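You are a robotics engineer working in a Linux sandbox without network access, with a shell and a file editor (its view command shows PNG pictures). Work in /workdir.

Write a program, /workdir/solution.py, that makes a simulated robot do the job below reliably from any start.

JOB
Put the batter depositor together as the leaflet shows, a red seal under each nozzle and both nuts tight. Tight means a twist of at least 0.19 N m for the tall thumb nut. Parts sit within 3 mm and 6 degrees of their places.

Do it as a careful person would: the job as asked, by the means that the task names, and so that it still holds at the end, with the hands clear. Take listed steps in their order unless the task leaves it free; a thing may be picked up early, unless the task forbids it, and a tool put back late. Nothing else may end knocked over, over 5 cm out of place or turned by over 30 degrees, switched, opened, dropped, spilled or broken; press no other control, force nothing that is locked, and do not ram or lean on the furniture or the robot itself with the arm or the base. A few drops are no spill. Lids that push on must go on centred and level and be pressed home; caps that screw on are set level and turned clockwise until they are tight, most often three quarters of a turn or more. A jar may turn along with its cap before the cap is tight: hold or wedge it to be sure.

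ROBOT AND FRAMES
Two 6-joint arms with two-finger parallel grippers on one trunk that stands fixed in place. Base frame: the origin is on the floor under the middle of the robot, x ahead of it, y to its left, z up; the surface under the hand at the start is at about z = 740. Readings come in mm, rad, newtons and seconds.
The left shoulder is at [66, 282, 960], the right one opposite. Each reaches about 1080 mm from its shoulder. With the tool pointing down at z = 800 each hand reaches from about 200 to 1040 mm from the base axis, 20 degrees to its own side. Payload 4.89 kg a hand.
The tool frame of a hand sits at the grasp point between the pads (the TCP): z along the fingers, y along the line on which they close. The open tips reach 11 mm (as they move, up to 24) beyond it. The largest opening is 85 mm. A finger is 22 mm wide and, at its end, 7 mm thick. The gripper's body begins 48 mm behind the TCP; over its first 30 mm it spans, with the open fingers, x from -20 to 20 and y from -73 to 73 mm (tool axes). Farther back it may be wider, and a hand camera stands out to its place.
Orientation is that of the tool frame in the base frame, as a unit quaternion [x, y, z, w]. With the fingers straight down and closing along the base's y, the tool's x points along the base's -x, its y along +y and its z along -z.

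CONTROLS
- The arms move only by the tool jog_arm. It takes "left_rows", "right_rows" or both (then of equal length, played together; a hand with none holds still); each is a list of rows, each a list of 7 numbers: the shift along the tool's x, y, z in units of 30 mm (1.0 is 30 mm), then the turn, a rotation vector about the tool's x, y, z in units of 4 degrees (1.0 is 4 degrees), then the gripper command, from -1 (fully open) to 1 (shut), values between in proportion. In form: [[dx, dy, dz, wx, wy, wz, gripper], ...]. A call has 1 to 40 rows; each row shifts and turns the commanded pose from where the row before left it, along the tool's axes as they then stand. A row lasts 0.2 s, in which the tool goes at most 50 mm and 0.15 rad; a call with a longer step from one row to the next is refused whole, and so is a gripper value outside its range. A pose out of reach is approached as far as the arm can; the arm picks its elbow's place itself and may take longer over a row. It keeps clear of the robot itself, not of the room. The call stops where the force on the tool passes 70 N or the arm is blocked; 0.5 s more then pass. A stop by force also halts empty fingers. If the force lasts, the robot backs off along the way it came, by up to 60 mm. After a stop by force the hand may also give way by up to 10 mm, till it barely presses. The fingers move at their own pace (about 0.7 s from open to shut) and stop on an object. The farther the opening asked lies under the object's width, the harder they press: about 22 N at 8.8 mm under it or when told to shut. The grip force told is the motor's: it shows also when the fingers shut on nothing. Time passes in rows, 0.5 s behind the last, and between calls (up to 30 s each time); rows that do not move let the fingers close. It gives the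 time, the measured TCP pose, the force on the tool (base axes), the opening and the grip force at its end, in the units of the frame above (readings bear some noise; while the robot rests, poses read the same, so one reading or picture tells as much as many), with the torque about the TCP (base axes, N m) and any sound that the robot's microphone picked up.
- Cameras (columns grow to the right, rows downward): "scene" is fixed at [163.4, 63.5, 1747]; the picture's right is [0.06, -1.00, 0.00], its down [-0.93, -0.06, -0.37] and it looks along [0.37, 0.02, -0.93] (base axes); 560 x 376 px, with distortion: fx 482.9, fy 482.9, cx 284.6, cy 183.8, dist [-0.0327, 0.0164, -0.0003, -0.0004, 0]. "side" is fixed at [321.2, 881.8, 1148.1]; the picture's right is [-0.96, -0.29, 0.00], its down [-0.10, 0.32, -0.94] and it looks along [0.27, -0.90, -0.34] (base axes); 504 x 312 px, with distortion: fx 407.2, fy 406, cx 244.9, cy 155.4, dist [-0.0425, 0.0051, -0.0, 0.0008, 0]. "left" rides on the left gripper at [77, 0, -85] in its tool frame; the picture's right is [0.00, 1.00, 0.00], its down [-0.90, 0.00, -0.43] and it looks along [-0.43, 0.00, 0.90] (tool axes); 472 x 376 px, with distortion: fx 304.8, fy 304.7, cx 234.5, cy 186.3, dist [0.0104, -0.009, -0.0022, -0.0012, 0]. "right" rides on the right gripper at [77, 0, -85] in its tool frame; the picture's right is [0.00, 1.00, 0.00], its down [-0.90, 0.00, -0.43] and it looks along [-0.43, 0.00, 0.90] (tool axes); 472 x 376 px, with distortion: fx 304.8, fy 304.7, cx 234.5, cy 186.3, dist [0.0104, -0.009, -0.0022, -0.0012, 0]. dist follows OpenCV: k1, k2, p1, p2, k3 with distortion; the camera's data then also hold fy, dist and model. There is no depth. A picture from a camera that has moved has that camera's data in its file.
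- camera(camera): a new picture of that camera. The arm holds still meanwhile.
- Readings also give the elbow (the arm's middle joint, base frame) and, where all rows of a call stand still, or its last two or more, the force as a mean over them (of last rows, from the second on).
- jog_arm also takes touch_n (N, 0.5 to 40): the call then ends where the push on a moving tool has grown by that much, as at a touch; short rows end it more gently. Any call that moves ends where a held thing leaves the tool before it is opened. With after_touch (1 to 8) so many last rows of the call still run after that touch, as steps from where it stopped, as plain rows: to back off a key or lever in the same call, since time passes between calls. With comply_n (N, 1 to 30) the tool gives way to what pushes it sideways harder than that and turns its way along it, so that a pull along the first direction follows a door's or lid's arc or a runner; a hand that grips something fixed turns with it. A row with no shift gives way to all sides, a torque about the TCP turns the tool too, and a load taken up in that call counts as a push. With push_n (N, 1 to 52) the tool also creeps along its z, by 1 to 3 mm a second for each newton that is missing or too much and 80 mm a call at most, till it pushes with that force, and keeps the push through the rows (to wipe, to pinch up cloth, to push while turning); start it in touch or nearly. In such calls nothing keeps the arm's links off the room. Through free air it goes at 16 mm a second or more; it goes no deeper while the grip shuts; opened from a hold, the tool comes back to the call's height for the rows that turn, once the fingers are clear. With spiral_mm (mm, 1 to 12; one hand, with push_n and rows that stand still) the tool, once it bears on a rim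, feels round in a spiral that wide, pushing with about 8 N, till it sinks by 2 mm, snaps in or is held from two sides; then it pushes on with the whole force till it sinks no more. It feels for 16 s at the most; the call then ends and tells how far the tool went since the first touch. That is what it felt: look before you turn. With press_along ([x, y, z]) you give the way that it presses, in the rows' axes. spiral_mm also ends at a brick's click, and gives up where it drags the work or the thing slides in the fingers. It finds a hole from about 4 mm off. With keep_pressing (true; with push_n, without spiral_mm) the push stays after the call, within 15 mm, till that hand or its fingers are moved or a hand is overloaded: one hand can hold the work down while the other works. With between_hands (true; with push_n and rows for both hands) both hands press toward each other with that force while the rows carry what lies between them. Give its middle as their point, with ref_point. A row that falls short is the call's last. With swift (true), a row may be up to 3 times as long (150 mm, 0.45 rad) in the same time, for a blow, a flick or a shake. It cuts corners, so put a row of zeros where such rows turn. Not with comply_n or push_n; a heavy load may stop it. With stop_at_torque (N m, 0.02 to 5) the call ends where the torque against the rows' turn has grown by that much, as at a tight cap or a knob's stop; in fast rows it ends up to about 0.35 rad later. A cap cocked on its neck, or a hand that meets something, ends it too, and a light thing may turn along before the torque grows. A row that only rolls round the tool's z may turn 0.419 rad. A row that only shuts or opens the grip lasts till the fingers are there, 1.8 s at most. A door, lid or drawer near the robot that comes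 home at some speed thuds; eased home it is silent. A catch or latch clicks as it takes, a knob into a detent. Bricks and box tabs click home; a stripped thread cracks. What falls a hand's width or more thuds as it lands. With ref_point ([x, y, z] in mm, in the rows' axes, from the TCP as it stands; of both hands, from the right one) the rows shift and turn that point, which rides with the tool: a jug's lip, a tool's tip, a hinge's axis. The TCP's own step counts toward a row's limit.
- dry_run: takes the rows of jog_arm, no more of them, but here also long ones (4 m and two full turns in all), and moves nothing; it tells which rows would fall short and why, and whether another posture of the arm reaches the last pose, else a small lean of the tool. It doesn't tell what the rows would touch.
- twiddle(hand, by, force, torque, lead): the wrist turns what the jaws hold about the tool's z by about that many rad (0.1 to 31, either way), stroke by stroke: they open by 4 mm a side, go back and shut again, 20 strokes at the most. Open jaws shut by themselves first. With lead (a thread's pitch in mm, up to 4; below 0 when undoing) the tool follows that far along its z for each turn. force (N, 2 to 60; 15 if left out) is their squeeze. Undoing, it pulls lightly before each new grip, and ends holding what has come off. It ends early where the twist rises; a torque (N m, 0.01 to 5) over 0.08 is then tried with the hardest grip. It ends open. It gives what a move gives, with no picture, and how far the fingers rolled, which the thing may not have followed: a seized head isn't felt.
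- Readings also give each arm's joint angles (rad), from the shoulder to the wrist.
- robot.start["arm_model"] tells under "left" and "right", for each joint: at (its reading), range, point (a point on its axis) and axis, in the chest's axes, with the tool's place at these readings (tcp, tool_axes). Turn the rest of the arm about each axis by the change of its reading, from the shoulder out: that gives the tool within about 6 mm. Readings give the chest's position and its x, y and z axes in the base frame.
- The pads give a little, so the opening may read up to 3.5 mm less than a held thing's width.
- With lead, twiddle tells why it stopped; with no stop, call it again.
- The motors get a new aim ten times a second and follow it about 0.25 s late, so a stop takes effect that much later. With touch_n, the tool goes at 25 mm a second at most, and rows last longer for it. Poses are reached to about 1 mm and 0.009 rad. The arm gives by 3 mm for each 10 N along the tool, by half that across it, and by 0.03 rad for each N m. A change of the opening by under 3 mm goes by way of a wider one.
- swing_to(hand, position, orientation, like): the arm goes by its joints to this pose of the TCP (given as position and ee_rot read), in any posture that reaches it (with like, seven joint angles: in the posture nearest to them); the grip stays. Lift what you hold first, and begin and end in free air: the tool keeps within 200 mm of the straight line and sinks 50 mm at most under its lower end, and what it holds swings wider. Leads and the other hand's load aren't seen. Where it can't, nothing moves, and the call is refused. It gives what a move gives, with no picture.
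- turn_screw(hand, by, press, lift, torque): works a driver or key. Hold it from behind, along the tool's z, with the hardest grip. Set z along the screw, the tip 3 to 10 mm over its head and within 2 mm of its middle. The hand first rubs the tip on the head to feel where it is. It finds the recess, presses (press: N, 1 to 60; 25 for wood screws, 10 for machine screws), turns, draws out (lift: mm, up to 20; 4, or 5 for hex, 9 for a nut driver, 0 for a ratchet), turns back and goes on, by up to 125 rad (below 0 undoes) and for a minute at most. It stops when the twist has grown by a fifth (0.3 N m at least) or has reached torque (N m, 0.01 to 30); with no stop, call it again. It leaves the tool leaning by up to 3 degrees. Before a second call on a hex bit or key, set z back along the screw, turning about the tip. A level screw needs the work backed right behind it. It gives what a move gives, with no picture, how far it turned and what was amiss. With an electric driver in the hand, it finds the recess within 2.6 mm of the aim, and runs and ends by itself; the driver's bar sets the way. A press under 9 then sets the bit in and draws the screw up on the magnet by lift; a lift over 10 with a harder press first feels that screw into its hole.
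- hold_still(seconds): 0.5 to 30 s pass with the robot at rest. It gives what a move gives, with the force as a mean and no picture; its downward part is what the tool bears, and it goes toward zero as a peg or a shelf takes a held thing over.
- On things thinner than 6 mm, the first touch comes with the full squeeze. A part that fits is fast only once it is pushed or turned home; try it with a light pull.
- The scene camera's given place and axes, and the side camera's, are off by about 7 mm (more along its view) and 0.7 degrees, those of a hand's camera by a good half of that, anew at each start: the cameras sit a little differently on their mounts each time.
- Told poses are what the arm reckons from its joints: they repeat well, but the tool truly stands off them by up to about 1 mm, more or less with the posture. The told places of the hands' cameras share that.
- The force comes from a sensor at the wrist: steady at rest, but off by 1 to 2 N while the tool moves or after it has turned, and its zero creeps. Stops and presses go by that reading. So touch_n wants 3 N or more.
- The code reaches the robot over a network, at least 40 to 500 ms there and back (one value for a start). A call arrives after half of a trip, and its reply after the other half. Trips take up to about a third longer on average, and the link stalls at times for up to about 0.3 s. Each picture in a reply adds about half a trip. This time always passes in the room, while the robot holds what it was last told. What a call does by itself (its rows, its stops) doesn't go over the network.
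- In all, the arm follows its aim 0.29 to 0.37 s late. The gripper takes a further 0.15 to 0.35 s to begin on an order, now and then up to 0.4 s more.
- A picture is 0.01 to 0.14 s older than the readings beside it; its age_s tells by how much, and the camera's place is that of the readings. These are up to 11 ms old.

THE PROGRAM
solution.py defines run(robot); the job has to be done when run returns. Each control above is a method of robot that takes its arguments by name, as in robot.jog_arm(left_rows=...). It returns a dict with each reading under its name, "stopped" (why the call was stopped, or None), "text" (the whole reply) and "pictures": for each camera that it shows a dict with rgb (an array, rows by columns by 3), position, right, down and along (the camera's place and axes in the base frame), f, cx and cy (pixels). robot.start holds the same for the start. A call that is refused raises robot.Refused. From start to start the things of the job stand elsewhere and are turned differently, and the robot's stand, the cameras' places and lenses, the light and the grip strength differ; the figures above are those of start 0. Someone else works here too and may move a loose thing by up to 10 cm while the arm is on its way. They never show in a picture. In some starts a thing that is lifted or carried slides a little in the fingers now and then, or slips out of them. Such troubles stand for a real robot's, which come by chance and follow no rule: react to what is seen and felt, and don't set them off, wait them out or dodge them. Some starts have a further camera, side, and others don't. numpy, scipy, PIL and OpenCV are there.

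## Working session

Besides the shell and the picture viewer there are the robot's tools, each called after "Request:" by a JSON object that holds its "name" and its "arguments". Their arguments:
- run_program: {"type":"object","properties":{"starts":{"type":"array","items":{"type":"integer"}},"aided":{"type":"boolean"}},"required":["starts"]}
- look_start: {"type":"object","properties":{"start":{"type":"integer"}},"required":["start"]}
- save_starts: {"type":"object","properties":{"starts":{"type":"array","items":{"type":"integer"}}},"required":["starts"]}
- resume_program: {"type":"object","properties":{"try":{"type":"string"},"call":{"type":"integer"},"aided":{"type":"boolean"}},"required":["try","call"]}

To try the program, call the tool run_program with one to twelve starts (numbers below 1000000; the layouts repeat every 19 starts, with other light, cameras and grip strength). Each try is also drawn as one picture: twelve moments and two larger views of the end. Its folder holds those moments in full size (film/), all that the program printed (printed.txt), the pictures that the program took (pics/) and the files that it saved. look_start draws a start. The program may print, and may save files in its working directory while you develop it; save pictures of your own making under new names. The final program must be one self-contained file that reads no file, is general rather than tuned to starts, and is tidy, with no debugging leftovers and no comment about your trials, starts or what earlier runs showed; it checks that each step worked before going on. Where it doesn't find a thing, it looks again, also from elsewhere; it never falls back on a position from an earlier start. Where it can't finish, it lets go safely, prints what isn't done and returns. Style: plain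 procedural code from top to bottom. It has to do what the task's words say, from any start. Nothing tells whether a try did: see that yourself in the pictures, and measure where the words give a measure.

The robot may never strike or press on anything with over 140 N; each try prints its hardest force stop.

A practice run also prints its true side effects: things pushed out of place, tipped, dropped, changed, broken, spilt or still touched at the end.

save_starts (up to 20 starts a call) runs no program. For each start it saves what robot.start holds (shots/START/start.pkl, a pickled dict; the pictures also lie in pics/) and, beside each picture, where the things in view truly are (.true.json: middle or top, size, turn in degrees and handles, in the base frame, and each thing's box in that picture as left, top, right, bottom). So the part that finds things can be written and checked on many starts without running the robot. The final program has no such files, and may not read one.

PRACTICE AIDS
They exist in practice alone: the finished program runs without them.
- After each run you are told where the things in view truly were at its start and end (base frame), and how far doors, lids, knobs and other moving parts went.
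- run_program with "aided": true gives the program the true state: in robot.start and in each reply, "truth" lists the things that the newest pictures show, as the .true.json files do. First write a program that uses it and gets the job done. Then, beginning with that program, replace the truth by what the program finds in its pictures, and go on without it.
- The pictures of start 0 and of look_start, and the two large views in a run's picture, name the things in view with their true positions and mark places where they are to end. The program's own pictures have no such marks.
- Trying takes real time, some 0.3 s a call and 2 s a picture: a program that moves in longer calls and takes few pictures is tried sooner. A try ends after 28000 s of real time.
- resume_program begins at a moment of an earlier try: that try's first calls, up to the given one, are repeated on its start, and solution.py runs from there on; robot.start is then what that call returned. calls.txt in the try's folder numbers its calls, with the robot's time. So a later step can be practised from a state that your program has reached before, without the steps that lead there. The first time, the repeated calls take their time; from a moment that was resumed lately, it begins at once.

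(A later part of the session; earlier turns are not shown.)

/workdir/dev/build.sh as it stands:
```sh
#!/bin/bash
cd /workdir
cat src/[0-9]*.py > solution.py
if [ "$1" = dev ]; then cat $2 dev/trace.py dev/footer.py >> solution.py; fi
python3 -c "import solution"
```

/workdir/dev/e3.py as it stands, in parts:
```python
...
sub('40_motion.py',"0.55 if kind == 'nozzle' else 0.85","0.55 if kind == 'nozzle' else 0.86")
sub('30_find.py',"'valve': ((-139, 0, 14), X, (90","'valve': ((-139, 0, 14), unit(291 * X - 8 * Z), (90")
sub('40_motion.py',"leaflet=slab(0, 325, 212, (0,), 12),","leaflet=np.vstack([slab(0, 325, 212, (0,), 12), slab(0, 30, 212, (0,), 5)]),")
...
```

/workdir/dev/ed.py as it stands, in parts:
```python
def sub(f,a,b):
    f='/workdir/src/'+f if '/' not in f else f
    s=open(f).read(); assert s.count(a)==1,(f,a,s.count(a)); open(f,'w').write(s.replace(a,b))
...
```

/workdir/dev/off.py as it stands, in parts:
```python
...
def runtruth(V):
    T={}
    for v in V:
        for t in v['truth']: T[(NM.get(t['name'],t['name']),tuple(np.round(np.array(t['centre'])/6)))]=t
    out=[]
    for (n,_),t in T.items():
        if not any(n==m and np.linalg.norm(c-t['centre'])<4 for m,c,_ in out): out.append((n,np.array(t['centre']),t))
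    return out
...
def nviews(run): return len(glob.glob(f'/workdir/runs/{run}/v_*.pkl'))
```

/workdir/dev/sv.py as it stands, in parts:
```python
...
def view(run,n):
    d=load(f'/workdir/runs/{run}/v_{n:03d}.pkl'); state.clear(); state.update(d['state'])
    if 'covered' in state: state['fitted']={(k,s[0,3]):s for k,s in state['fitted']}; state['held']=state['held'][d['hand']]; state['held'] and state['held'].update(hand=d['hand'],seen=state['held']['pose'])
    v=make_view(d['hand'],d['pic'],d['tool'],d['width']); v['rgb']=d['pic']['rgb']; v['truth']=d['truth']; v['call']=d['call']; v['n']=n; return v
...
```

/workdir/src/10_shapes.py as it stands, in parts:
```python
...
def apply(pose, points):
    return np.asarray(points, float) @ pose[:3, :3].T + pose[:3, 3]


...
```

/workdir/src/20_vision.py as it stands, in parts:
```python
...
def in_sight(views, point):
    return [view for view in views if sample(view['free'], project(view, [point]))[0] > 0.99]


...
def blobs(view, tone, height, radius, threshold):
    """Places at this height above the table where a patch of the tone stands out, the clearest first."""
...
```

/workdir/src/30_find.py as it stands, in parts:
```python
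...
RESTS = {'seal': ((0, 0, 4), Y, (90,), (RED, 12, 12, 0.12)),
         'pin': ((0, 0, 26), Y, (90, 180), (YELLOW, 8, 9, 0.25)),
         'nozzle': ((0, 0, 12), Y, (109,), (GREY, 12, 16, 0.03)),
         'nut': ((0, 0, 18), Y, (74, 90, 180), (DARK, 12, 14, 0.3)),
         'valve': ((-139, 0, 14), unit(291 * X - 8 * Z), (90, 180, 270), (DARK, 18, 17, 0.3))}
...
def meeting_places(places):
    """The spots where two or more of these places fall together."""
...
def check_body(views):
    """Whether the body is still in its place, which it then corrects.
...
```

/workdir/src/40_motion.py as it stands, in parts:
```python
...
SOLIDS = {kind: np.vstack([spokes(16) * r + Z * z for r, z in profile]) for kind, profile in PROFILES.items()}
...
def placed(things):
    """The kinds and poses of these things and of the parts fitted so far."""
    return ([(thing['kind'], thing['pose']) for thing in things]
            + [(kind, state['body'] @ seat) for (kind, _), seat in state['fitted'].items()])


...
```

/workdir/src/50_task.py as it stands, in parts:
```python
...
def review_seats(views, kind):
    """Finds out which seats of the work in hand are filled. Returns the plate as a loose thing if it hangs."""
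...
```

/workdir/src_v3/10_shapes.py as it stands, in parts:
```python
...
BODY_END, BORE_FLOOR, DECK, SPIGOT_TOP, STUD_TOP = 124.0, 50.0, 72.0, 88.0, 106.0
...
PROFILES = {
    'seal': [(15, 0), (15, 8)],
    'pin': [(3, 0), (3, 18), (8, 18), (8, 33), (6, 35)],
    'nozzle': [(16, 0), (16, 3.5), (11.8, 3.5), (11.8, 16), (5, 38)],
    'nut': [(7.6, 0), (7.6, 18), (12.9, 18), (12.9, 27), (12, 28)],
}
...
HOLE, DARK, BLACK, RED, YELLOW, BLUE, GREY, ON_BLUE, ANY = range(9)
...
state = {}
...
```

```bash
cd /workdir && cat src/50_task.py
```

```text
# ---------------------------------------------------------------- picking up and setting down

# How a part is gripped: its width there, the point of contact in its own frame, how far the
# finger tips pass that point, and the height in its frame below which they must not come.
GRIPS = {'valve': (14, (-30, 0, 6), 4.5, 1.2), 'pin': (16, (0, 0, 29), 9, 18.5), 'seal': (30, (0, 0, 5.5), 4, 1.2),
         'nozzle': (23.6, (0, 0, 13), 7.5, 5), 'plate': (38, (0, 0, 5.5), 4, 1.2), 'nut': (26, (0, 0, 23), 10, 6)}
TOPPLED_GRIPS = {**GRIPS, 'valve': (13, (-30, 0, 6), 3, -99), 'seal': (30, (0, 0, 4), 3, -99),
                 'nozzle': (32, (0, 0, 2), 5, -99)}
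# How much wider than the part the fingers open: as a rule, and where room is short.
SPARES = (14.0, 7.0)
PITCHES = (-55, -45, -35, -20, 0, 8, 16, 24, 35)


def skew(in_hand):
    """The angle between the fingers and the part's way down onto its seat."""
    return 180 - tilt(in_hand)


def righting_pitch(in_hand):
    """The tool's pitch at which the held part stands upright."""
    return np.degrees(np.arctan2(-in_hand[0, 2], -in_hand[2, 2]))


def grasp_pose(kind, pose, rotation, grip):
    """The tool's pose that takes the part as deep and as centrally as the table and the part allow."""
    width, contact, bite, shoulder = grip
    floor = apply(pose, SOLIDS[kind])[:, 2].min() + 1.2
    offsets = grid(X, 8, Z, bite - 1.5, 0.5)
    tips = apply(pose, contact) + (offsets + bite * Z) @ rotation.T
    corners = np.array([tips + side * rotation[:, 0] for side in (11, -11)])
    excess = np.maximum(floor - corners[..., 2], shoulder - apply(inverse(pose), corners)[..., 2]).max(axis=0)
    best = np.argmin(np.linalg.norm(offsets * [0.5, 0, 1], axis=1) + 100 * np.maximum(excess, 0))
    return frame(tips[best] - rotation[:, 2] * tip_reach(width), rotation)


def lying(kind, pose):
    return kind in PROFILES and 8 < tilt(pose) < 172


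def on_body(pose):
    return pose[2, 3] > TABLE + BORE_FLOOR


def course(kind, pose):
    """The heading of a part's length."""
    return heading(pose[:3, 2]) if lying(kind, pose) else 0 if kind in PROFILES else heading(pose[:3, 0])


def ways_to_take(kind, pose):
    """Grips, turns from the part's course and pitches, each with a cost for how ill it then sits in the hand."""
    ways = []
    turns = range(-180, 180, 15) if kind in PROFILES and not lying(kind, pose) else (0, 180)
    for yaw, pitch in itertools.product(turns, PITCHES):
        grip = (GRIPS if tilt(pose) < 45 else TOPPLED_GRIPS)[kind]
        if tilt(pose) > 8 and kind in PROFILES:
            needed = righting_pitch(frame(rotation=pointing(course(kind, pose) + yaw, pitch).T) @ pose)
            ways.append((grip, yaw, pitch, abs(needed) + 2 * abs(needed - np.clip(needed, PITCHES[0], PITCHES[-1]))))
        elif abs(pitch) < 25:
            ways.append((grip, yaw, pitch, 1.5 * abs(pitch)))
    if lying(kind, pose):
        length = PROFILES[kind][-1][1]
        ways += [((length, (0, 0, 0.6 * length), 5, -99), yaw, pitch, 400 + abs(pitch))
                 for yaw in (90, -90) for pitch in (-20, 0, 20)]
    return ways


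def plan_grasp(thing, seat):
    """The cost, hand, grip, turn, pitch and opening of the best way to take this thing to the seat."""
    kind, pose, points = thing['kind'], thing['pose'], obstacles(but=thing)
    above_seat = frame(apply(state['body'] @ seat, 90 * Z), pointing(0))
    options = []
    for hand, (grip, yaw, pitch, cost) in itertools.product(HANDS, ways_to_take(kind, pose)):
        grasp = grasp_pose(kind, pose, pointing(course(kind, pose) + yaw, pitch), grip)
        path = [grasp, grasp @ frame(-45 * Z), shifted(grasp, 50 * Z)]
        if not all(reachable(hand, stop) for stop in path):
            continue
        cost += (0 if reachable(hand, above_seat) and (kind, hand) != ('valve', 'left') else 100)
        cost += 80 * sum(distance(grasp, other) < 10 and angle_between(grasp, other) < 20 for other in state['blocked'])
        cost += abs(wrapped(course(kind, pose) + yaw + 60 * SIDE[hand])) / 20
        cost -= SIDE[hand] * np.clip(pose[1, 3] - state['body'][1, 3], -150, 150) / 15
        straddled = grip[0] if on_body(pose) else 0
        for spare in SPARES:
            gap = min(clearance(hand, stop, grip[0] + spare, points, None, straddled) for stop in path[:3 if pitch else 1])
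            if gap > 0:
                options.append((cost + 3 * max(15 - gap, 0) + 40 * max(4 - gap, 0) + 5 * (SPARES[0] - spare),
                                hand, grip, yaw, pitch, grip[0] + spare))
            if gap > 4:
                break
    return min(options, default=(np.inf,))


def squared_up(kind, in_hand, contact):
    """The part's pose in the tool's frame once the pads have centred it and turned it parallel to them."""
    axis, centre = in_hand[:3, 2], apply(in_hand, contact)
    across = axis if abs(axis[1]) > 0.7 else unit(Y - axis * axis[1]) if kind in PROFILES else in_hand[:3, 1]
    swing = Rotation.from_rotvec(np.cross(across * np.sign(across[1]), Y)).as_matrix()
    return frame(centre * [1, 0, 1], swing) @ frame(-centre) @ in_hand


def drag_clear(robot, thing):
    """Draws the plate by a hole, or the valve by its handle, away from what leaves the fingers no room."""
    kind, pose, points = thing['kind'], thing['pose'], obstacles(but=thing)
    away = max((turn(Z, course(kind, pose)) @ Y * side for side in (1, -1)),
               key=lambda way: np.linalg.norm((points - pose[:3, 3] - 60 * way)[:, :2], axis=1).min())
    if kind == 'plate':
        wide, leans = 0, [(heading(-away), 20), (heading(away), -20)]
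        tips = [apply(pose, [x, 0, 7]) - 5 * away for x in PORTS[1:3]]
    else:
        wide, leans = 34, [(course(kind, pose) + yaw, 0) for yaw in (0, 180)]
        tips = [apply(pose, [-142, 0, 14]) + 5 * Z]
    options = []
    for hand, tip, lean in itertools.product(HANDS, tips, leans):
        hold = frame(tip, pointing(*lean)) @ frame(-tip_reach(wide) * Z)
        path = [shifted(hold, 40 * Z), hold, shifted(hold, 60 * away)]
        if all(reachable(hand, stop) for stop in path):
            options.append((sum(clearance(hand, stop, wide, points) for stop in path) - abs(wrapped(lean[0])) / 50, hand, path))
    if not options:
        raise RuntimeError(f'no hand reaches the {kind}')
    _, hand, (above, hold, clear) = max(options, key=lambda option: option[0])
    make_way(robot, hand)
    state['asked'][hand] = wide
    travel(robot, hand, above)
    feel(robot, hand, hold, 4)
    set_fingers(robot, hand, 0)
    feel(robot, hand, shifted(clear, Z * (tool(hand) - hold)[2, 3]), 15, 5)
    set_fingers(robot, hand, wide)
    move(robot, hand, shifted(tool(hand), 50 * Z - 3 * away))
    state['unsure'] = True


def pick(robot, kind, seat):
    """Takes the handiest part of this kind; one astray on the body goes first. If none is free, it makes room."""
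    plans = [(plan_grasp(thing, seat), thing) for thing in state['things'] if thing['kind'] == kind]
    if not plans:
        raise RuntimeError(f'no loose {kind} is in sight')
    plan, thing = min(plans, key=lambda item: item[0][0] - 1000 * on_body(item[1]['pose']))
    if plan[0] > 300 and kind not in PROFILES and not on_body(thing['pose']):
        drag_clear(robot, thing)
    elif plan[0] < np.inf:
        take(robot, thing, plan)
    else:
        plans = [(plan_grasp(other, seat), other) for other in state['things']
                 if other['kind'] in PROFILES and distance(other['pose'], thing['pose']) < 60]
        plans = [(plan, other) for plan, other in plans if plan[0] < np.inf]
        if not plans:
            state['missed'].append(thing['pose'])
            raise RuntimeError(f'no hand can get at the {kind}')
        plan, other = min(plans, key=lambda item: distance(item[1]['pose'], thing['pose']))
        take(robot, other, plan)
        set_down(robot)


def take(robot, thing, plan):
    kind, pose = thing['kind'], thing['pose']
    _, hand, grip, yaw, pitch, wide = plan
    make_way(robot, hand)
    state['asked'][hand] = wide
    width = grip[0]
    travel(robot, hand, grasp_pose(kind, pose, pointing(course(kind, pose) + yaw, pitch), grip) @ frame(-45 * Z))
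    upright = kind == 'plate' or tilt(pose) < 8
    pose, score = locate(look(robot, hand), kind if upright else 'toppled ' + kind, pose)
    if score < (0.58 if upright else LEAST[kind][1]):
        state['missed'].append(thing['pose'])
        raise RuntimeError(f'the {kind} is not where it was')
    grasp = grasp_pose(kind, pose, pointing(course(kind, pose) + yaw, pitch), grip)
    move(robot, hand, grasp @ frame(-36 * Z))
    if feel(robot, hand, grasp, 6, 4):
        state['blocked'].append(grasp)
        move(robot, hand, grasp @ frame(-45 * Z))
        raise RuntimeError(f'the fingers met something beside the {kind}')
    set_fingers(robot, hand, 0)
    if not width - 5 < opening(hand) < width + 2:
        state['missed'].append(thing['pose'])
        set_fingers(robot, hand, wide)
        move(robot, hand, grasp @ frame(-45 * Z))
        raise RuntimeError(f'the fingers missed the {kind}')
    in_hand = squared_up(kind, inverse(tool(hand)) @ pose, grip[1])
    state['held'] = {'hand': hand, 'kind': kind, 'pose': in_hand, 'width': width, 'tries': 0}
    state['things'] = [other for other in state['things'] if other is not thing]


def let_go(robot):
    hand = state['held']['hand']
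    set_fingers(robot, hand, state['held']['width'] + 12)
    state['held'] = None
    move(robot, hand, tool(hand) @ frame(-50 * Z))


def set_down(robot):
    """Puts the held part on a free spot of the table, as upright as the hand can turn it."""
    held, points = state['held'], obstacles()
    hand, kind = held['hand'], held['kind']

    def awry(lean):
        part = frame(rotation=pointing(0, *lean)) @ held['pose']
        return tilt(part) + 0.3 * abs(lean[0]) + (0 if kind in PROFILES else 300 * abs(part[2, 0]))

    lean = min(itertools.product(range(PITCHES[0], PITCHES[-1] + 1), (0, 48, -48) if kind == 'valve' else (0,)), key=awry)
    ends = np.vstack([load_of(hand), *([[11 * side, 0, tip_reach(held['width'])], [0, 85 * side, -42]] for side in (1, -1))])
    middle = np.array([state['leaflet'][0, 3] - 270, state['leaflet'][1, 3], TABLE])
    options = []
    for spot, yaw in itertools.product(middle + grid(X, 160, Y, 320, 32), range(-135, 180, 45)):
        rotation = pointing(yaw, *lean)
        pose = frame(spot - (ends @ rotation[2]).min() * Z, rotation)
        if all(reachable(hand, stop) for stop in (pose, shifted(pose, 60 * Z), pose @ frame(-50 * Z))):
            gap = min(clearance(hand, pose, held['width'] + 12, points, load_of(hand)),
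                      clearance(hand, pose @ frame(-50 * Z), held['width'] + 12, points))
            room = np.linalg.norm(points - spot, axis=1).min()
            options.append((10 * max(25 - gap, 0) + max(110 - room, 0) + abs(spot[1]) / 8
                            + abs(wrapped(yaw + 90 * SIDE[hand])) / 10, pose))
    pose = min(options, key=lambda option: option[0])[1]
    travel(robot, hand, shifted(pose, 25 * Z))
    feel(robot, hand, shifted(pose, -10 * Z), 4)
    let_go(robot)
    state['unsure'] = True


# ---------------------------------------------------------------- fitting the parts

# For each kind of part, in the leaflet's order: where along the body, how high, and how long its way in is.
SEATS = {'valve': ((0.0,), BORE_FLOOR, BODY_END + VALVE_TIP), 'pin': ((PIN_HOLE,), PIN_SEAT, 18),
         'seal': (PORTS, DECK, 16), 'nozzle': (PORTS[::-1], NOZZLE_SEAT, 8), 'plate': ((0.0,), PLATE_SEAT, 34),
         'nut': (STUDS, THREAD_START, 8)}


def seat_of(kind, x):
    return frame([x, 0, SEATS[kind][1]])


def plan_seat(seat):
    """The seat, turned about the upright so that the hand has room and its camera looks along the body."""
    held, points = state['held'], obstacles()
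    hand, options = held['hand'], []
    across = heading(inverse(held['pose'])[:3, 1])
    for spin in {'valve': (0,), 'plate': (0, 180)}.get(held['kind'], np.arange(0, 360, 45) - across):
        turned = seat @ frame(rotation=turn(Z, spin))
        pose = state['body'] @ turned @ inverse(held['pose'])
        if held['kind'] == 'valve' or reachable(hand, pose) and reachable(hand, shifted(pose, 60 * Z)):
            gap = clearance(hand, shifted(pose, 8 * Z), held['width'] + 12, points, between_fingers=held['width'])
            options.append((100 * max(3 - gap, 0) + 1000 * (gap <= 0) + 300 * abs(np.cos(np.radians(across + spin)))
                            + abs(wrapped(across + spin + 90 * SIDE[hand])), turned))
    if not options:
        raise RuntimeError(f'the {hand} hand does not reach the seat')
    return min(options, key=lambda option: option[0])[1]


def sight_seat(robot, seat, offset):
    """Holds the part near its seat and looks at both. Returns the tool's pose that has it seated.

    A second try follows a look at the body from all sides, so it goes ahead even if the hand hides the body.
    """
    held = state['held']
    hand = held['hand']
    travel(robot, hand, state['body'] @ shifted(seat, offset) @ inverse(held['pose']))
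    view = look(robot, hand)
    held['pose'] = seen_in_hand(view)
    view = mask_out(view, apply(view['tool'], load_of(hand)))
    if held['kind'] == 'pin':
        expected = state['body'] @ frame([PIN_HOLE, 0, BORE_FLOOR + 12])
        hole, score = locate(view, 'pin hole', expected)
        if score > 0.75:
            return shifted(state['body'] @ seat, hole[:3, 3] - expected[:3, 3]) @ inverse(held['pose'])
    if check_body([view]) or held['tries'] > 1:
        return state['body'] @ seat @ inverse(held['pose'])
    raise RuntimeError(f'the seat of the {held["kind"]} is not where it was')


def lower_onto(robot, seat):
    """Lowers the held part onto its seat, feeling for the way in if it meets a rim."""
    hand, kind = state['held']['hand'], state['held']['kind']
    depth = SEATS[kind][2]
    goal = sight_seat(robot, seat, {'plate': (0, 50, 65), 'nut': (-seat[0, 3], 0, 60)}.get(kind, (0, 0, depth + 42)))
    move(robot, hand, shifted(goal, Z * max(depth + 20, 45)), shifted(goal, Z * (depth + 8)))
    touched = feel(robot, hand, shifted(goal, -9 * Z), 5)
    for reach in (1.0, 1.6, 0.8, 1.3) if kind == 'plate' else (1.0, 1.6):
        if not touched or tool(hand)[2, 3] < goal[2, 3] + (1.0 if kind == 'plate' else 2.5):
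            break
        here = tool(hand)
        down = (-here[2, :3]).tolist()
        if kind == 'plate':
            centre = here @ state['held']['pose']
            sways = [frame(rotation=turn(Z, 1.2 * reach * side)) for side in (1, -1)]
            sways += [frame(1.5 * reach * way) for way in spokes(4)]
            poses = [pose for sway in sways for pose in [centre @ sway @ inverse(centre) @ here] * 3 + [here]]
            jog(robot, hand, poses + [here], push_n=4, press_along=down)
        else:
            jog(robot, hand, [here] * 3, push_n=8, spiral_mm=3.5 * reach, press_along=down)
    short = tool(hand)[2, 3] - goal[2, 3]
    if not touched or short > 4:
        move(robot, hand, shifted(tool(hand), Z * (depth + 20 - short)))
        raise RuntimeError(f'the {kind} does not go onto its seat')
    let_go(robot)


def slide_valve_in(robot, seat):
    """Finds the bore with the valve's tip and slides the valve in until the fingers near the body."""
    hand, depth = state['held']['hand'], SEATS['valve'][2]
    goal = sight_seat(robot, seat, (-60, 50, 80))
    way, aside = state['body'][:3, :2].T
    entry = shifted(goal, -way * depth)
    move(robot, hand, shifted(entry, -15 * way + 80 * Z), shifted(entry, -15 * way))
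    for left, up in ((0, 0), (0, 3), (0, -3), (3, 0), (-3, 0), (0, 6), (0, -6)):
        aim = shifted(entry, left * aside + up * Z)
        move(robot, hand, shifted(aim, -8 * way))
        if not feel(robot, hand, shifted(aim, 15 * way), 4):
            break
    else:
        move(robot, hand, shifted(entry, -20 * way))
        raise RuntimeError('the valve does not enter the bore')
    feel(robot, hand, shifted(aim, 155 * way), 7, 5)
    if (tool(hand) - entry)[:3, 3] @ way < 70:
        feel(robot, hand, shifted(aim, -20 * way), 15, 5)
        raise RuntimeError('the valve binds in the bore')
    let_go(robot)


def push_valve_home(robot):
    """Pushes a valve that sticks out of the bore home with the finger tips, if there is one."""
    hand, body = 'right', state['body']
    way, rotation = body[:3, 0], pointing(heading(body[:3, 0]))
    make_way(robot, hand)
    state['asked'][hand] = 85
    travel(robot, hand, within_reach(hand, aimed_at(apply(body, [-260, 0, DECK]), rotation, 290)))
    middle = shifted(body @ seat_of('valve', 0), -120 * way)
    valve, score = best_match([look(robot, hand)], 'handle', [middle], grid(way, 122, body[:3, 1], 4, 1))
    if score < 0.6:
        return
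    out = -apply(inverse(body), valve[:3, 3])[0]
    home = frame(apply(body, [-154 - 11, 0, BORE_FLOOR + 2 + tip_reach(0)]), rotation)
    state['asked'][hand] = 4
    move(robot, hand, shifted(home, -way * (out + 18) + 70 * Z), shifted(home, -way * (out + 18)))
    if not feel(robot, hand, shifted(home, -6 * way), 8, 5):
        feel(robot, hand, shifted(home, 2 * way), 4)
    state['asked'][hand] = 60
    move(robot, hand, shifted(tool(hand), -8 * way), shifted(tool(hand), -8 * way + 90 * Z))


def confirm(robot, hand, kind, seat):
    """Looks whether the part sits on its seat: from where the hand is and, in doubt, from three more sides."""
    if not seen_in_place([look(robot, hand)], kind, seat) and not seen_in_place(inspect_body(robot), kind, seat):
        raise RuntimeError(f'the {kind} is not seen on its seat')


def fit(robot, kind, x):
    """One try at getting a part of this kind onto its seat. It may only get as far as righting one."""
    seat = seat_of(kind, x)
    if state['held'] is None:
        pick(robot, kind, seat)
    held = state['held']
    if held is None:
        return
    hand = held['hand']
    held['tries'] += 1
    if held['tries'] > 2 or (kind, hand) == ('valve', 'left') or skew(held['pose']) > (58 if kind == 'pin' else 32):
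        set_down(robot)
        return
    if kind == 'valve':
        slide_valve_in(robot, seat)
        push_valve_home(robot)
    else:
        lower_onto(robot, plan_seat(seat))
    confirm(robot, hand, kind, seat)
    state['fitted'][kind, x] = seat
    if kind == 'pin':
        push_valve_home(robot)


# ---------------------------------------------------------------- tightening

# The twist to tighten with (N m), and the one that has to do if the fingers slip before that.
TWISTS = (0.27, 0.21)
LEAD = 1.0


def turn_nut(robot, x, down_to):
    """Screws the nut down to this height, or until it has twice withstood the twist. Returns whether it has."""
    seat = state['fitted']['nut', x]
    hand = 'left' if (state['body'] @ seat)[1, 3] > 0 else 'right'
    rotation = pointing(heading(state['body'][:3, 0]) - 90 - 90 * SIDE[hand])
    make_way(robot, hand)
    state['asked'][hand] = 60
    travel(robot, hand, shifted(grasp_pose('nut', state['body'] @ seat, rotation, GRIPS['nut']), 45 * Z))
    confirm(robot, hand, 'nut', seat)
    grasp = grasp_pose('nut', state['body'] @ seat, rotation, GRIPS['nut'])
    make_way(robot, hand)
    set_fingers(robot, hand, GRIPS['nut'][0] + SPARES[0])
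    travel(robot, hand, shifted(grasp, 30 * Z))
    if feel(robot, hand, grasp, 6, 4):
        raise RuntimeError('the fingers met something beside the nut')
    height, holds = seat[2, 3], 0
    while height > down_to + 0.1 and holds < 2:
        twist, limit = (TWISTS[0], max(down_to, NUT_SEAT - 1.2)) if height > NUT_SEAT - 1 else (TWISTS[1], down_to)
        reply = note(robot.twiddle(hand=hand, by=min((height - limit) * 2 * np.pi / LEAD, 31), torque=twist, lead=LEAD))
        rolled, resisted = reply['fingers rolled'], 'rose to the torque' in reply['text']
        holds = 0 if not resisted else holds + 1 if rolled < 0.6 else 1
        height -= max(rolled, 0 if resisted else 1) * LEAD / (2 * np.pi)
        seat[2, 3] = max(height, NUT_SEAT)
    move(robot, hand, shifted(tool(hand), 50 * Z))
    return holds == 2


def run_nut_down(robot, x):
    """Brings the nut just short of the plate, so that tightening the other one cannot tip the plate."""
    turn_nut(robot, x, NUT_SEAT + 0.5)
    state['done'].add(('run down', x))


def tighten_nut(robot, x):
    if not turn_nut(robot, x, NUT_SEAT - 3):
        raise RuntimeError('a nut does not get tight')
    state['done'].add(('tight', x))


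# ---------------------------------------------------------------- the job

STEPS = [(kind, x) for kind in SEATS for x in SEATS[kind][0]]
STEPS += [('run down', STUDS[1]), ('tight', STUDS[0]), ('tight', STUDS[1])]
TRIES = 20


def review_seats(views, kind):
    """Finds out which seats of the work in hand are filled. Returns the plate as a loose thing if it hangs."""
    hanging = []
    for part in ('nozzle', 'plate') if kind == 'plate' else (kind if kind in SEATS else 'nut',):
        for x in SEATS[part][0]:
            seat = state['fitted'].get((part, x), seat_of(part, x))
            pose = seen_near_seat(views, part, seat)
            if seen_in_place(views, part, seat):
                state['fitted'][part, x] = seat
            elif pose is None:
                state['fitted'].pop((part, x), None)
            elif part == 'plate':
                hanging.append({'kind': part, 'pose': pose})
    return hanging


def take_stock(robot, kind):
    """At the start and after a trouble: finds out what is held and where everything is."""
    note(robot.hold_still(seconds=1.0))
    held = state['held']
    if held is not None and opening(held['hand']) < min(held['width'] - 8, 8):
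        print(f'The {held["kind"]} has slipped out of the fingers.')
        state['held'] = None
    if state['held'] is not None:
        inspect_body(robot)
    elif state['leaflet'] is None:
        state['things'] = find_things(survey(robot), [])
    else:
        views = survey(robot)
        if kind == 'valve':
            push_valve_home(robot)
        close_views = inspect_body(robot)
        hanging = review_seats(close_views, kind)
        state['things'] = find_things(views, close_views) + hanging
    state['unsure'] = False


def steps_left():
    return [step for step in STEPS if step not in state['fitted'] and step not in state['done']]


def finish(robot):
    """Lets go of what is still held, takes a last look at finished work, and takes the hands away."""
    if state['held'] is not None:
        set_down(robot)
    if not steps_left():
        views = inspect_body(robot)
        for (kind, x), seat in state['fitted'].items():
            if kind != 'seal' and not seen_in_place(views, kind, seat):
                print(f'The last look does not confirm the {kind} at {x:+.0f} mm.')
    for hand in HANDS:
        park(robot, hand)


def run(robot):
    state.update(readings=dict(robot.start), mount={hand: np.eye(4) for hand in HANDS}, calibrated={},
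                 wood={hand: [] for hand in HANDS}, asked={hand: 85 for hand in HANDS}, held=None, body=None,
                 leaflet=None, things=[], missed=[], blocked=[], fitted={}, done=set(), surveys=0, unsure=True)
    tries = dict.fromkeys(STEPS, 0)
    while steps_left() and tries[steps_left()[0]] < TRIES:
        kind, x = steps_left()[0]
        tries[kind, x] += 1
        try:
            if state['unsure']:
                take_stock(robot, kind)
            elif kind == 'run down':
                run_nut_down(robot, x)
            elif kind == 'tight':
                tighten_nut(robot, x)
            else:
                fit(robot, kind, x)
        except (RuntimeError, robot.Refused) as trouble:
            print(f'Trouble: {trouble}.')
            state['unsure'] = True
    try:
        finish(robot)
    except (RuntimeError, robot.Refused) as trouble:
        print(f'Trouble while finishing: {trouble}.')
    undone = ', '.join(f'{kind} at {x:+.0f} mm' for kind, x in steps_left())
    print(f'Not done: {undone}.' if undone else 'The depositor is put together and both nuts are tight.')
```

```bash
cd /workdir && cat dev/t20.py dev/x7.py dev/x5.py dev/trace.py dev/footer.py dev/S.sh dev/L.sh dev/ed.py; ls runs | tail -30
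```

```text
from sv import *
CZ={'seal':(0,0,4),'pin':(0,0,17.5),'nozzle':(0,0,19),'nut':(0,0,14),'plate':(0,0,4),'valve':(-1,0,14),'block':(0,0,11)}
import re
for a in sys.argv[1:]:
    run,n,kind=a.split(':'); n=int(n)%nviews(run); k=1 if kind=='valve' else 0
    V=[view(run,n+j-k) for j in range(-12,0)]; C=[view(run,n+j) for j in range(3)]; check_body(C); T=runtruth(V+C)
    t0=time.time(); state['missed']=[]; h=review_seats(C,kind); state['things']=th=find_things(V,C)+h
    def tt(kind,p):
        c=apply(p,CZ[kind]); d,t,n=min([(np.linalg.norm(q-c),t['tilt'],n) for n,q,t in T]); return (f"T{t}e{d:.0f}" if n==kind else n[:6]) if d<30 else 'X'
    print(a,[(t['tilt'],int(c[2])) for n,c,t in T if n==kind],[x for k,x in state['fitted'] if k==kind],'t%.0f'%(time.time()-t0))
    for t in th:
        if t['kind']==kind:
            p=plan_grasp(t,seat_of(kind,0)); print('   ',round(tilt(t['pose'])),tt(kind,t['pose']),np.round(p[0]),p[1:2],p[2:3] and p[2][0],p[3:],flush=True)


# drop test: opens the fingers for a moment somewhere in a carry
TRIES = 9
def run_nut_down(robot, x): state['done'].add(('run down', x))
def tighten_nut(robot, x): state['done'].add(('tight', x))
_D = {'at': None}
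_fit0 = fit
def fit(robot, kind, x):
    _D['at'], _D['n'] = _D['plan'].pop((kind, x), None), 0
    _fit0(robot, kind, x)
class _Dropper:
    def __init__(s, r): s.r = r
    def __getattr__(s, n): return getattr(s.r, n)
    def __str__(s): return ''
    def jog_arm(s, **kw):
        h = state['held']
        if h and _D['at'] and h['hand'] + '_rows' in kw:
            _D['n'] += 1
            if _D['n'] == _D['at'][0]:
                rows = kw[h['hand'] + '_rows']; k = int(len(rows) * _D['at'][1]); _D['at'] = None
                rows = [list(r) for r in (rows + [[0] * 6 + [1]] * 8)[:k + 4] + [[0] * 6 + [1]] * 4]
                for r in rows[k:k + 3]: r[6] = 1 - (h['width'] + 16) / 42.5
                kw[h['hand'] + '_rows'] = rows[:40]
                mark('! DROP', h['kind'], _D['n'], k)
                rep = s.r.jog_arm(**kw); note(rep)
                raise RuntimeError('test drop')
        return s.r.jog_arm(**kw)
def experiment(robot):
    rng = np.random.default_rng(int(abs(robot.start['pictures']['scene']['position'][0]) * 1000))
    steps = STEPS[:13]
    w = np.array([1 / len(SEATS[k][0]) for k, _ in steps])
    _D['plan'] = {steps[i]: (1, rng.uniform(*SPAN)) if rng.random() < P1 else (2, rng.uniform(0, 0.9)) for i in rng.choice(13, NDROP, False, w / w.sum())}
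    _run(_Dropper(robot))
NDROP, SPAN, P1 = 3, (0.55, 1), 0.5


TRIES = 12
def run_nut_down(robot, x): state['done'].add(('run down', x))
def tighten_nut(robot, x): state['done'].add(('tight', x))
TRACE_IN = 'survey pick lower_onto slide_valve_in push_valve_home turn_nut set_down drag_clear take_stock inspect_body'
TRACE_OUT = 'solve_mount sight_seat locate seen_in_hand check_body seen_in_place plan_grasp_ find_things'


# ======================= development tracing (not part of the final program)
import pickle as _pk, time as _tm, traceback as _tb
_L = {'f': None, 'n': 0, 'calls': 0, 'truth': {}, 'depth': 0}
def _fmt(a):
    if isinstance(a, np.ndarray) and a.shape == (4, 4):
        R = a[:3, :3]
        s = 1 if R[2, 2] > 0 else -1
        return '<%.1f %.1f %.1f y%.1f z(%.1f %.1f)%s>' % (*a[:3, 3], heading(s * R[:, 0]), *np.degrees(np.arcsin(np.clip(R[:2, 2], -1, 1))), '' if s > 0 else 'v')
    if isinstance(a, np.ndarray): return str(np.round(a, 1).tolist()) if a.size < 8 else 'arr%s' % (a.shape,)
    if isinstance(a, dict):
        if 'told' in a: return 'v%d' % a.get('n', -1)
        if 'kind' in a: return a['kind'] + _fmt(a['pose'])
        return 'dict'
    if isinstance(a, (list, tuple)): return '[' + ' '.join(_fmt(x) for x in a[:15]) + ']'
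    if isinstance(a, (float, np.floating)): return '%.2f' % a
    if isinstance(a, _Proxy): return ''
    return str(a)
def mark(*a):
    _L['f'].write('%s#%d %s\n' % (' ' * _L['depth'], _L['calls'], ' '.join(_fmt(x) for x in a))); _L['f'].flush()
_STD = ('clock', 'left_', 'right_', 'chest', 'left joints', 'right joints', 'truth')
class _Proxy:
    def __init__(s, r): s.r = r; s.start = r.start; s.Refused = r.Refused
    def __getattr__(s, name):
        def f(**kw):
            rep = getattr(s.r, name)(**kw); _L['calls'] += 1
            if name == 'camera':
                _L['pic'] = rep['pictures'][kw['camera']]; _L['tr'] = rep.get('truth')
                for t in rep.get('truth') or []:
                    key = (t['name'], tuple(t['centre']), t['tilt'])
                    if key not in _L['truth']:
                        _L['truth'][key] = 1
                        if _L['n'] >= 12: mark('TRUTH', t['name'], np.array(t['centre']), t['yaw'], 'tilt', t['tilt'])
            else:
                if name == 'twiddle' and not _L.get('tw'): _L['tw'] = 1; mark('KEYS', str({k: v for k, v in rep.items() if not k.startswith(_STD) and k != 'text'}))
                h = kw.get('hand') or ('left' if 'left_rows' in kw else 'right')
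                extra = [l for l in rep['text'].split('\n') if not l.startswith(_STD)]
                opt = {k: v for k, v in kw.items() if not k.endswith('rows') and k not in ('hand', 'press_along')}
                if h + '_position' in rep:
                    mark('~' if not (opt or extra) else '+', name if name != 'jog_arm' else '', h[0], len(kw.get(h + '_rows', [])), str(opt or ''), frame(rep[h + '_position'], Rotation.from_quat(rep[h + '_ee_rot']).as_matrix()), 'F', str(rep[h + '_force']), 'T', str(rep[h + '_wrist_torque']), 'w', str(rep[h + '_width']), str(rep[h + '_finger_force']), 't', str(rep['clock']), ' | '.join(extra).replace('the force on the tool changed by as much as was asked', 'TOUCH').split('; the commanded')[0])
            return rep
        return f
_look = look
def look(robot, hand):
    v = _look(robot, hand); v['n'] = _L['n']; _L['n'] += 1
    st = {k: x for k, x in state.items() if k != 'readings'}
    _pk.dump({'hand': hand, 'pic': _L['pic'], 'tool': v['tool'], 'width': opening(hand), 'state': st, 'truth': _L['tr'], 'call': _L['calls']}, open('v_%03d.pkl' % v['n'], 'wb'))
    return v
def _trace(name, enter):
    g = globals()[name]
    def f(*a, **kw):
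        if enter: mark('>', name, *a, *kw.values()); _L['depth'] += 1
        try:
            r = g(*a, **kw)
        except Exception as e:
            mark('!', name, repr(e)); raise
        finally:
            _L['depth'] -= enter
        if not enter: mark(name, *a, *kw.values(), '->', r)
        elif r is not None: mark('<', name, r)
        return r
    globals()[name] = f
for _n in TRACE_IN.split():
    if _n in globals(): _trace(_n, 1)
for _n in TRACE_OUT.split():
    if _n in globals(): _trace(_n, 0)
_run = run
def run(robot):
    _L['f'] = open('log.txt', 'w')
    try:
        (globals().get('experiment') or _run)(_Proxy(robot))
    except Exception:
        mark(_tb.format_exc()); print(_tb.format_exc()[-600:])
    mark('cpu', _tm.process_time())
python3 /workdir/dev/summ.py "$@" | sed "s/RuntimeError//" | grep -v "test drop" | cut -c1-170 | grep -vE "^#[0-9]+ v[0-9]+ \w+ \w (p[78] )?(e\(-?[0-2] -?[01] -?[01] t[0-2]\) )?(T-?[0-9]+\.[0-9] )?([SW]-?[01]\.[0-9](\(.{3}\))? )?mT$" | grep -v '^$'
awk -v a=$2 -v b=$3 '{s=$1; sub(/#/,"",s); if (s+0>=a && s+0<=b) print}' /workdir/runs/$1/log.txt | sed -E 's/ T \[[^]]*\]//; s/ t [0-9.]+ / /; s/^ +//' | cut -c1-${4:-190}
def sub(f,a,b):
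    f='/workdir/src/'+f if '/' not in f else f
    s=open(f).read(); assert s.count(a)==1,(f,a,s.count(a)); open(f,'w').write(s.replace(a,b))
def block(f,a,b,new):
    f='/workdir/src/'+f; s=open(f).read(); i=s.index(a); j=s.index(b,i) if b else len(s); open(f,'w').write(s[:i]+new+s[j:])
016_start25
016_start26
016_start27
016_start29
016_start30
016_start32
016_start33
016_start35
017_start38
017_start39
017_start40
017_start41
017_start43
017_start44
017_start46
017_start51
018_start21
018_start22
018_start23
018_start24
018_start30
018_start33
019_start57
019_start58
019_start59
019_start60
019_start61
019_start62
019_start63
019_start64
```

```bash
cd /workdir/dev && cat sv.py && cat summ.py | head -80 && cat vv.py; cd .. && dev/build.sh && cd dev && cat > t21.py <<'EOF'
from sv import *
run,n,kind=sys.argv[1].split(':'); n=int(n)%nviews(run)
V=[view(run,n+j) for j in range(-12,0)]; C=[view(run,n+j) for j in range(3)]; check_body(C); T=runtruth(V+C)
print([(n_,np.round(c),t['tilt']) for n_,c,t in T if n_==kind], state['fitted'].keys())
state['missed']=[]; h=review_seats(C,kind); print(list(state['fitted']))
things=[{'kind':'leaflet','pose':state['leaflet']}]
middle, _, _, (tone, _, *patch) = RESTS[kind]
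known = [apply(pose, SOLIDS[part]) for part, pose in placed(things) if part in PROFILES or part == 'leaflet']
places=np.zeros((0,3))
for i,view_ in enumerate(V+C):
    rest = functools.reduce(mask_out, known, view_)
    for height in (12, 35, DECK + 6, DECK + 22, DECK + 38):
        B=blobs(view_, tone, height, *patch)
        for n_,c,t in T:
            if n_==kind and len(B) and c[2]>800:
                d=np.linalg.norm(B-c,axis=1); j=d.argmin()
                if d[j]<25: print(i,height,np.round(B[j]-c),bool(in_sight([rest],B[j])))
        places = np.vstack([places, *(place for place in B if in_sight([rest], place))])
sp=meeting_places(places); print(len(sp)); print(np.round(sp[:40]))
EOF
python3 t21.py 019_start57:-3:nut
```

```text
from off import *
def view(run,n):
    d=load(f'/workdir/runs/{run}/v_{n:03d}.pkl'); state.clear(); state.update(d['state'])
    if 'covered' in state: state['fitted']={(k,s[0,3]):s for k,s in state['fitted']}; state['held']=state['held'][d['hand']]; state['held'] and state['held'].update(hand=d['hand'],seen=state['held']['pose'])
    v=make_view(d['hand'],d['pic'],d['tool'],d['width']); v['rgb']=d['pic']['rgb']; v['truth']=d['truth']; v['call']=d['call']; v['n']=n; return v
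if __name__=='__main__':
    run=sys.argv[1]; cols=int(sys.argv[2]); sc=float(sys.argv[3]); I=[]
    for n in map(int,sys.argv[4:]):
        v=view(run,n); h=state['held']
        I.append(draw(v,[(h['kind'],v['tool']@h['pose'])] if h else [],sc,text='v%d #%d'%(n,v['call'])))
    cv2.imwrite('/workdir/dev/a.png',cat(I,cols))
from off import *
import re
CZ={'seal':(0,0,4),'pin':(0,0,17.5),'nozzle':(0,0,19),'nut':(0,0,14),'plate':(0,0,4),'valve':(-1,0,14)}
for run in sys.argv[1:]:
  for d in sorted(glob.glob(f'/workdir/runs/{run}')):
    print('=====',d.split('/')[-1]); out=''; goal=None
    for l in open(d+'/log.txt'):
        m=re.search(r'#(\d+) seen_in_hand v(\d+) -> <(\S+) (\S+) (\S+) \S+ z\((\S+)',l)
        if m:
            D=load(f'{d}/v_{int(m[2]):03d}.pkl'); h=D['state']['held']; p=D['tool']@h['pose']; c=apply(p,CZ[h['kind']])
            T=[t for t in D['truth'] or [] if NM.get(t['name'])==h['kind']]
            out+=f"\n#{m[1]} v{m[2]} {h['kind']} {h['hand'][0]}"+(f" p{skew(h['pose']):.0f}" if skew(h['pose'])>3 else '')
            if T:
                t=min(T,key=lambda t:np.linalg.norm(t['centre']-c)); e=(t['centre']-c)@D['tool'][:3,:3]
                out+=' e(%.0f %.0f %.0f t%d)'%(*e,t['tilt'])
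            ch=np.array([float(m[k]) for k in (3,4,5)])-h['pose'][:3,3]
            if np.abs(ch).max()>0.11: out+=' SEEN(%.1f %.1f %.1f a%s)'%(*ch,m[6])
        m=re.search(r'sight_seat.*-> <(\S+) (\S+) (\S+)',l)
        if m: goal=np.array([float(m[k]) for k in (1,2,3)])
        if '> pick' in l or '> turn_nut' in l or '> push' in l or 'take_stock' in l: goal=None
        m=re.search(r"\+  \w \d+ (\{.*?\}) <(\S+) (\S+) (\S+)",l)
        if m and goal is not None and h['kind']!='valve':
            q=np.array([float(m[k]) for k in (2,3,4)])-goal
            out+=(' S%.1f(%.1f)'%(q[2],np.hypot(*q[:2])) if 'spiral' in m[1] else ' W%.1f'%q[2] if 'push' in m[1] else ' T%.1f'%q[2])
        m=re.search(r'seen_in_place \[(.*?)\] (\w+) .*-> (\w+)',l)
        if m: out+=f" {'m' if ' ' not in m[1] else m[2][:3]}{m[3][0]}"
        m=re.search(r'#(\d+) locate v(\d+) toppled (\w+) (<.*?>) -> \[(<.*?>) (\S+)\]',l)
        if m: out+=f"\n#{m[1]} v{m[2]} TOPPLED {m[3]} {m[4]} {m[5]} {m[6]}"
        if '> set_down' in l: out+=' SETDOWN'; goal=None
        if ' ! ' in l: out+='\n'+l.strip()[:110]
        if 'twiddle' in l and 'KEYS' not in l:
            out+=' tw'+('!' if 'rose to' in l else '')
        if '> turn_nut' in l: out+='\nturn'
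    print(out)
from sv import *
I=[]
for a in sys.argv[3:]:
    run,ns=a.split(':')
    for n in ns.split(','):
        n=int(n); v=view(run,n%nviews(run)); h=state['held']
        I.append(draw(v,[('loose '+h['kind'],v['tool']@h['pose'])] if h else [],float(sys.argv[2]),text='%s v%d #%d'%(run[-3:],v['n'],v['call'])))
cv2.imwrite('/workdir/dev/a.png',cat(I,int(sys.argv[1])))
[('nut', array([607., -26., 852.]), 0), ('nut', array([598., 183., 846.]), 0)] dict_keys([('valve', 0.0), ('pin', 137.0), ('seal', -63.0), ('seal', -21.0), ('seal', 21.0), ('seal', 63.0), ('nozzle', 63.0), ('nozzle', 21.0), ('nozzle', -21.0), ('nozzle', -63.0), ('plate', 0.0), ('nut', -110.0)])
[('valve', 0.0), ('pin', 137.0), ('seal', -63.0), ('seal', -21.0), ('seal', 21.0), ('seal', 63.0), ('nozzle', 63.0), ('nozzle', 21.0), ('nozzle', -21.0), ('nozzle', -63.0), ('plate', 0.0), ('nut', -110.0)]
0 94.0 [  3.   1. -18.] False
0 110.0 [-8.  3. -2.] False
1 94.0 [  3.  -6. -12.] True
1 110.0 [  1. -23.  -2.] True
1 110.0 [  2. -14.   4.] True
2 94.0 [  3.  -3. -12.] True
2 110.0 [ 11. -20.  -2.] True
2 110.0 [  6. -11.   4.] True
4 94.0 [  8.  10. -12.] True
4 110.0 [ 5. 12.  4.] True
5 94.0 [ -4.   1. -12.] True
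5 110.0 [-15.   5.   4.] True
7 94.0 [  2. -16. -18.] True
7 110.0 [  0. -24.  -2.] True
12 94.0 [ 17.   0. -18.] False
12 94.0 [  2.   3. -12.] True
12 110.0 [ -6. -12.   4.] True
13 94.0 [  2.   0. -12.] True
13 110.0 [16. -7. -2.] False
13 110.0 [-11.  -8.   4.] True
14 94.0 [  5. -10. -18.] False
14 94.0 [-10.   3. -12.] True
14 110.0 [-6.  7. -2.] False
14 110.0 [-19.   4.   4.] True
81
[[ 601.  183.  834.]
 [ 603.  189.  818.]
 [ 617.  -60.  775.]
 [ 699. -489.  752.]
 [ 694. -481.  775.]
 [ 604.  -55.  818.]
 [ 623.    7.  818.]
 [ 607.  -49.  834.]
 [ 596.  172.  850.]
 [ 728.  215.  752.]
 [ 604.  -44.  752.]
 [ 620.  184.  818.]
 [ 625.  -65.  752.]
 [ 621.  -44.  775.]
 [ 613.  -16.  775.]
 [ 590.  -48.  834.]
 [ 581.  -42.  850.]
 [ 711.  202.  775.]
 [ 611.  -48.  850.]
 [ 608.  512.  752.]
 [ 610.  183.  775.]
 [ 638.  460.  834.]
 [ 628.  187.  752.]
 [ 583.  183.  850.]
 [ 614. -516.  752.]
 [ 582. -490.  752.]
 [ 858. -220.  834.]
 [ 700. -539.  752.]
 [ 693. -532.  775.]
 [ 641.  -69.  752.]
 [ 621.   53.  818.]
 [ 608.   44.  834.]
 [ 612.    2.  834.]
 [ 596.   45.  850.]
 [ 606.    8.  850.]
 [ 599.   23.  752.]
 [ 697.  518.  752.]
 [ 985.  277.  752.]
 [ 612.  502.  775.]
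 [ 621.   90.  818.]]
```

```bash
cd /workdir/dev && python3 - <<'EOF'
from ed import *
sub('30_find.py',"(74, 90, 180), (DARK, 12, 14, 0.3))","(74, 90, 180), (BLACK, 12, 14, 0.2))")
EOF
./build.sh; python3 t21.py 019_start57:-3:nut | sed -n 3,45p | tr '\n' ';'; python3 t20.py 019_start57:-3:nut; ls; grep -l "toppled nut" ../runs/*/log.txt
```

```text
0 110.0 [ 6.  1. -2.] False;1 94.0 [  1.   0. -12.] True;1 110.0 [  1. -21.  -2.] True;1 110.0 [-0. -8.  4.] True;2 94.0 [ -4.  -8. -18.] False;2 94.0 [ -1.   3. -12.] True;2 110.0 [ 1. -4. -2.] False;2 110.0 [ 2. -3.  4.] True;4 94.0 [  2.  -2. -12.] True;4 110.0 [3. 0. 4.] True;5 94.0 [ 10.  -1. -12.] True;5 110.0 [-1.  3.  4.] True;7 94.0 [  2.   4. -18.] False;7 110.0 [ 0. -4. -2.] False;12 94.0 [ 13.   0. -18.] False;12 94.0 [  2.   5. -12.] True;12 110.0 [ 1. -1. -2.] False;12 110.0 [-4. -8.  4.] True;13 94.0 [ 13.  -7. -18.] False;13 94.0 [  4.   2. -12.] True;13 110.0 [-0.  1. -2.] False;13 110.0 [-7. -4.  4.] True;14 94.0 [  7. -12. -18.] False;14 94.0 [  8.   1. -12.] True;14 110.0 [-4.  3. -2.] False;14 110.0 [-1. -0.  4.] True;174;[[ 612.  -64.  775.]; [ 729.  212.  752.]; [ 602.  184.  834.]; [ 597.  180.  850.]; [ 718.  205.  775.]; [ 697.  248.  752.]; [ 685.  238.  775.]; [ 612.  -54.  752.]; [ 604.   99.  752.]; [ 608.   22.  752.]; [ 572.   25.  834.]; [ 768.   68.  752.]; [ 588.  198.  775.]; [ 566.   31.  850.]; [ 699. -489.  752.]; [ 696. -442.  752.];019_start57:-3:nut [(0, 852), (0, 846)] [-110.0] t92
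    1 T0e1 9.0 ('left',) 26 (-90, 0, 40.0)
L.sh
S.sh
a.png
b.png
base.py
build.sh
cal0.pkl
e1.py
e2.py
e3.py
ed.py
footer.py
geo.py
m0.png
m1.png
m2.png
m3.png
mont.py
o1
o2
off.py
st_1.pkl
st_10.pkl
st_11.pkl
st_12.pkl
st_15.pkl
st_16.pkl
st_17.pkl
st_18.pkl
st_2.pkl
st_3.pkl
st_5.pkl
st_8.pkl
summ.py
sv.py
t1.py
t10.py
t11.py
t12.py
t13.py
t14.py
t15.py
t16.py
t17.py
t18.py
t19.py
t2.py
t20.py
t21.py
t3.py
t4.py
t5.py
t6.py
t7.py
t8.py
t9.py
tile.py
trace.py
vv.py
x1.py
x2.py
x3.py
x4.py
x5.py
x6.py
x7.py
../runs/019_start57/log.txt
../runs/019_start63/log.txt
```

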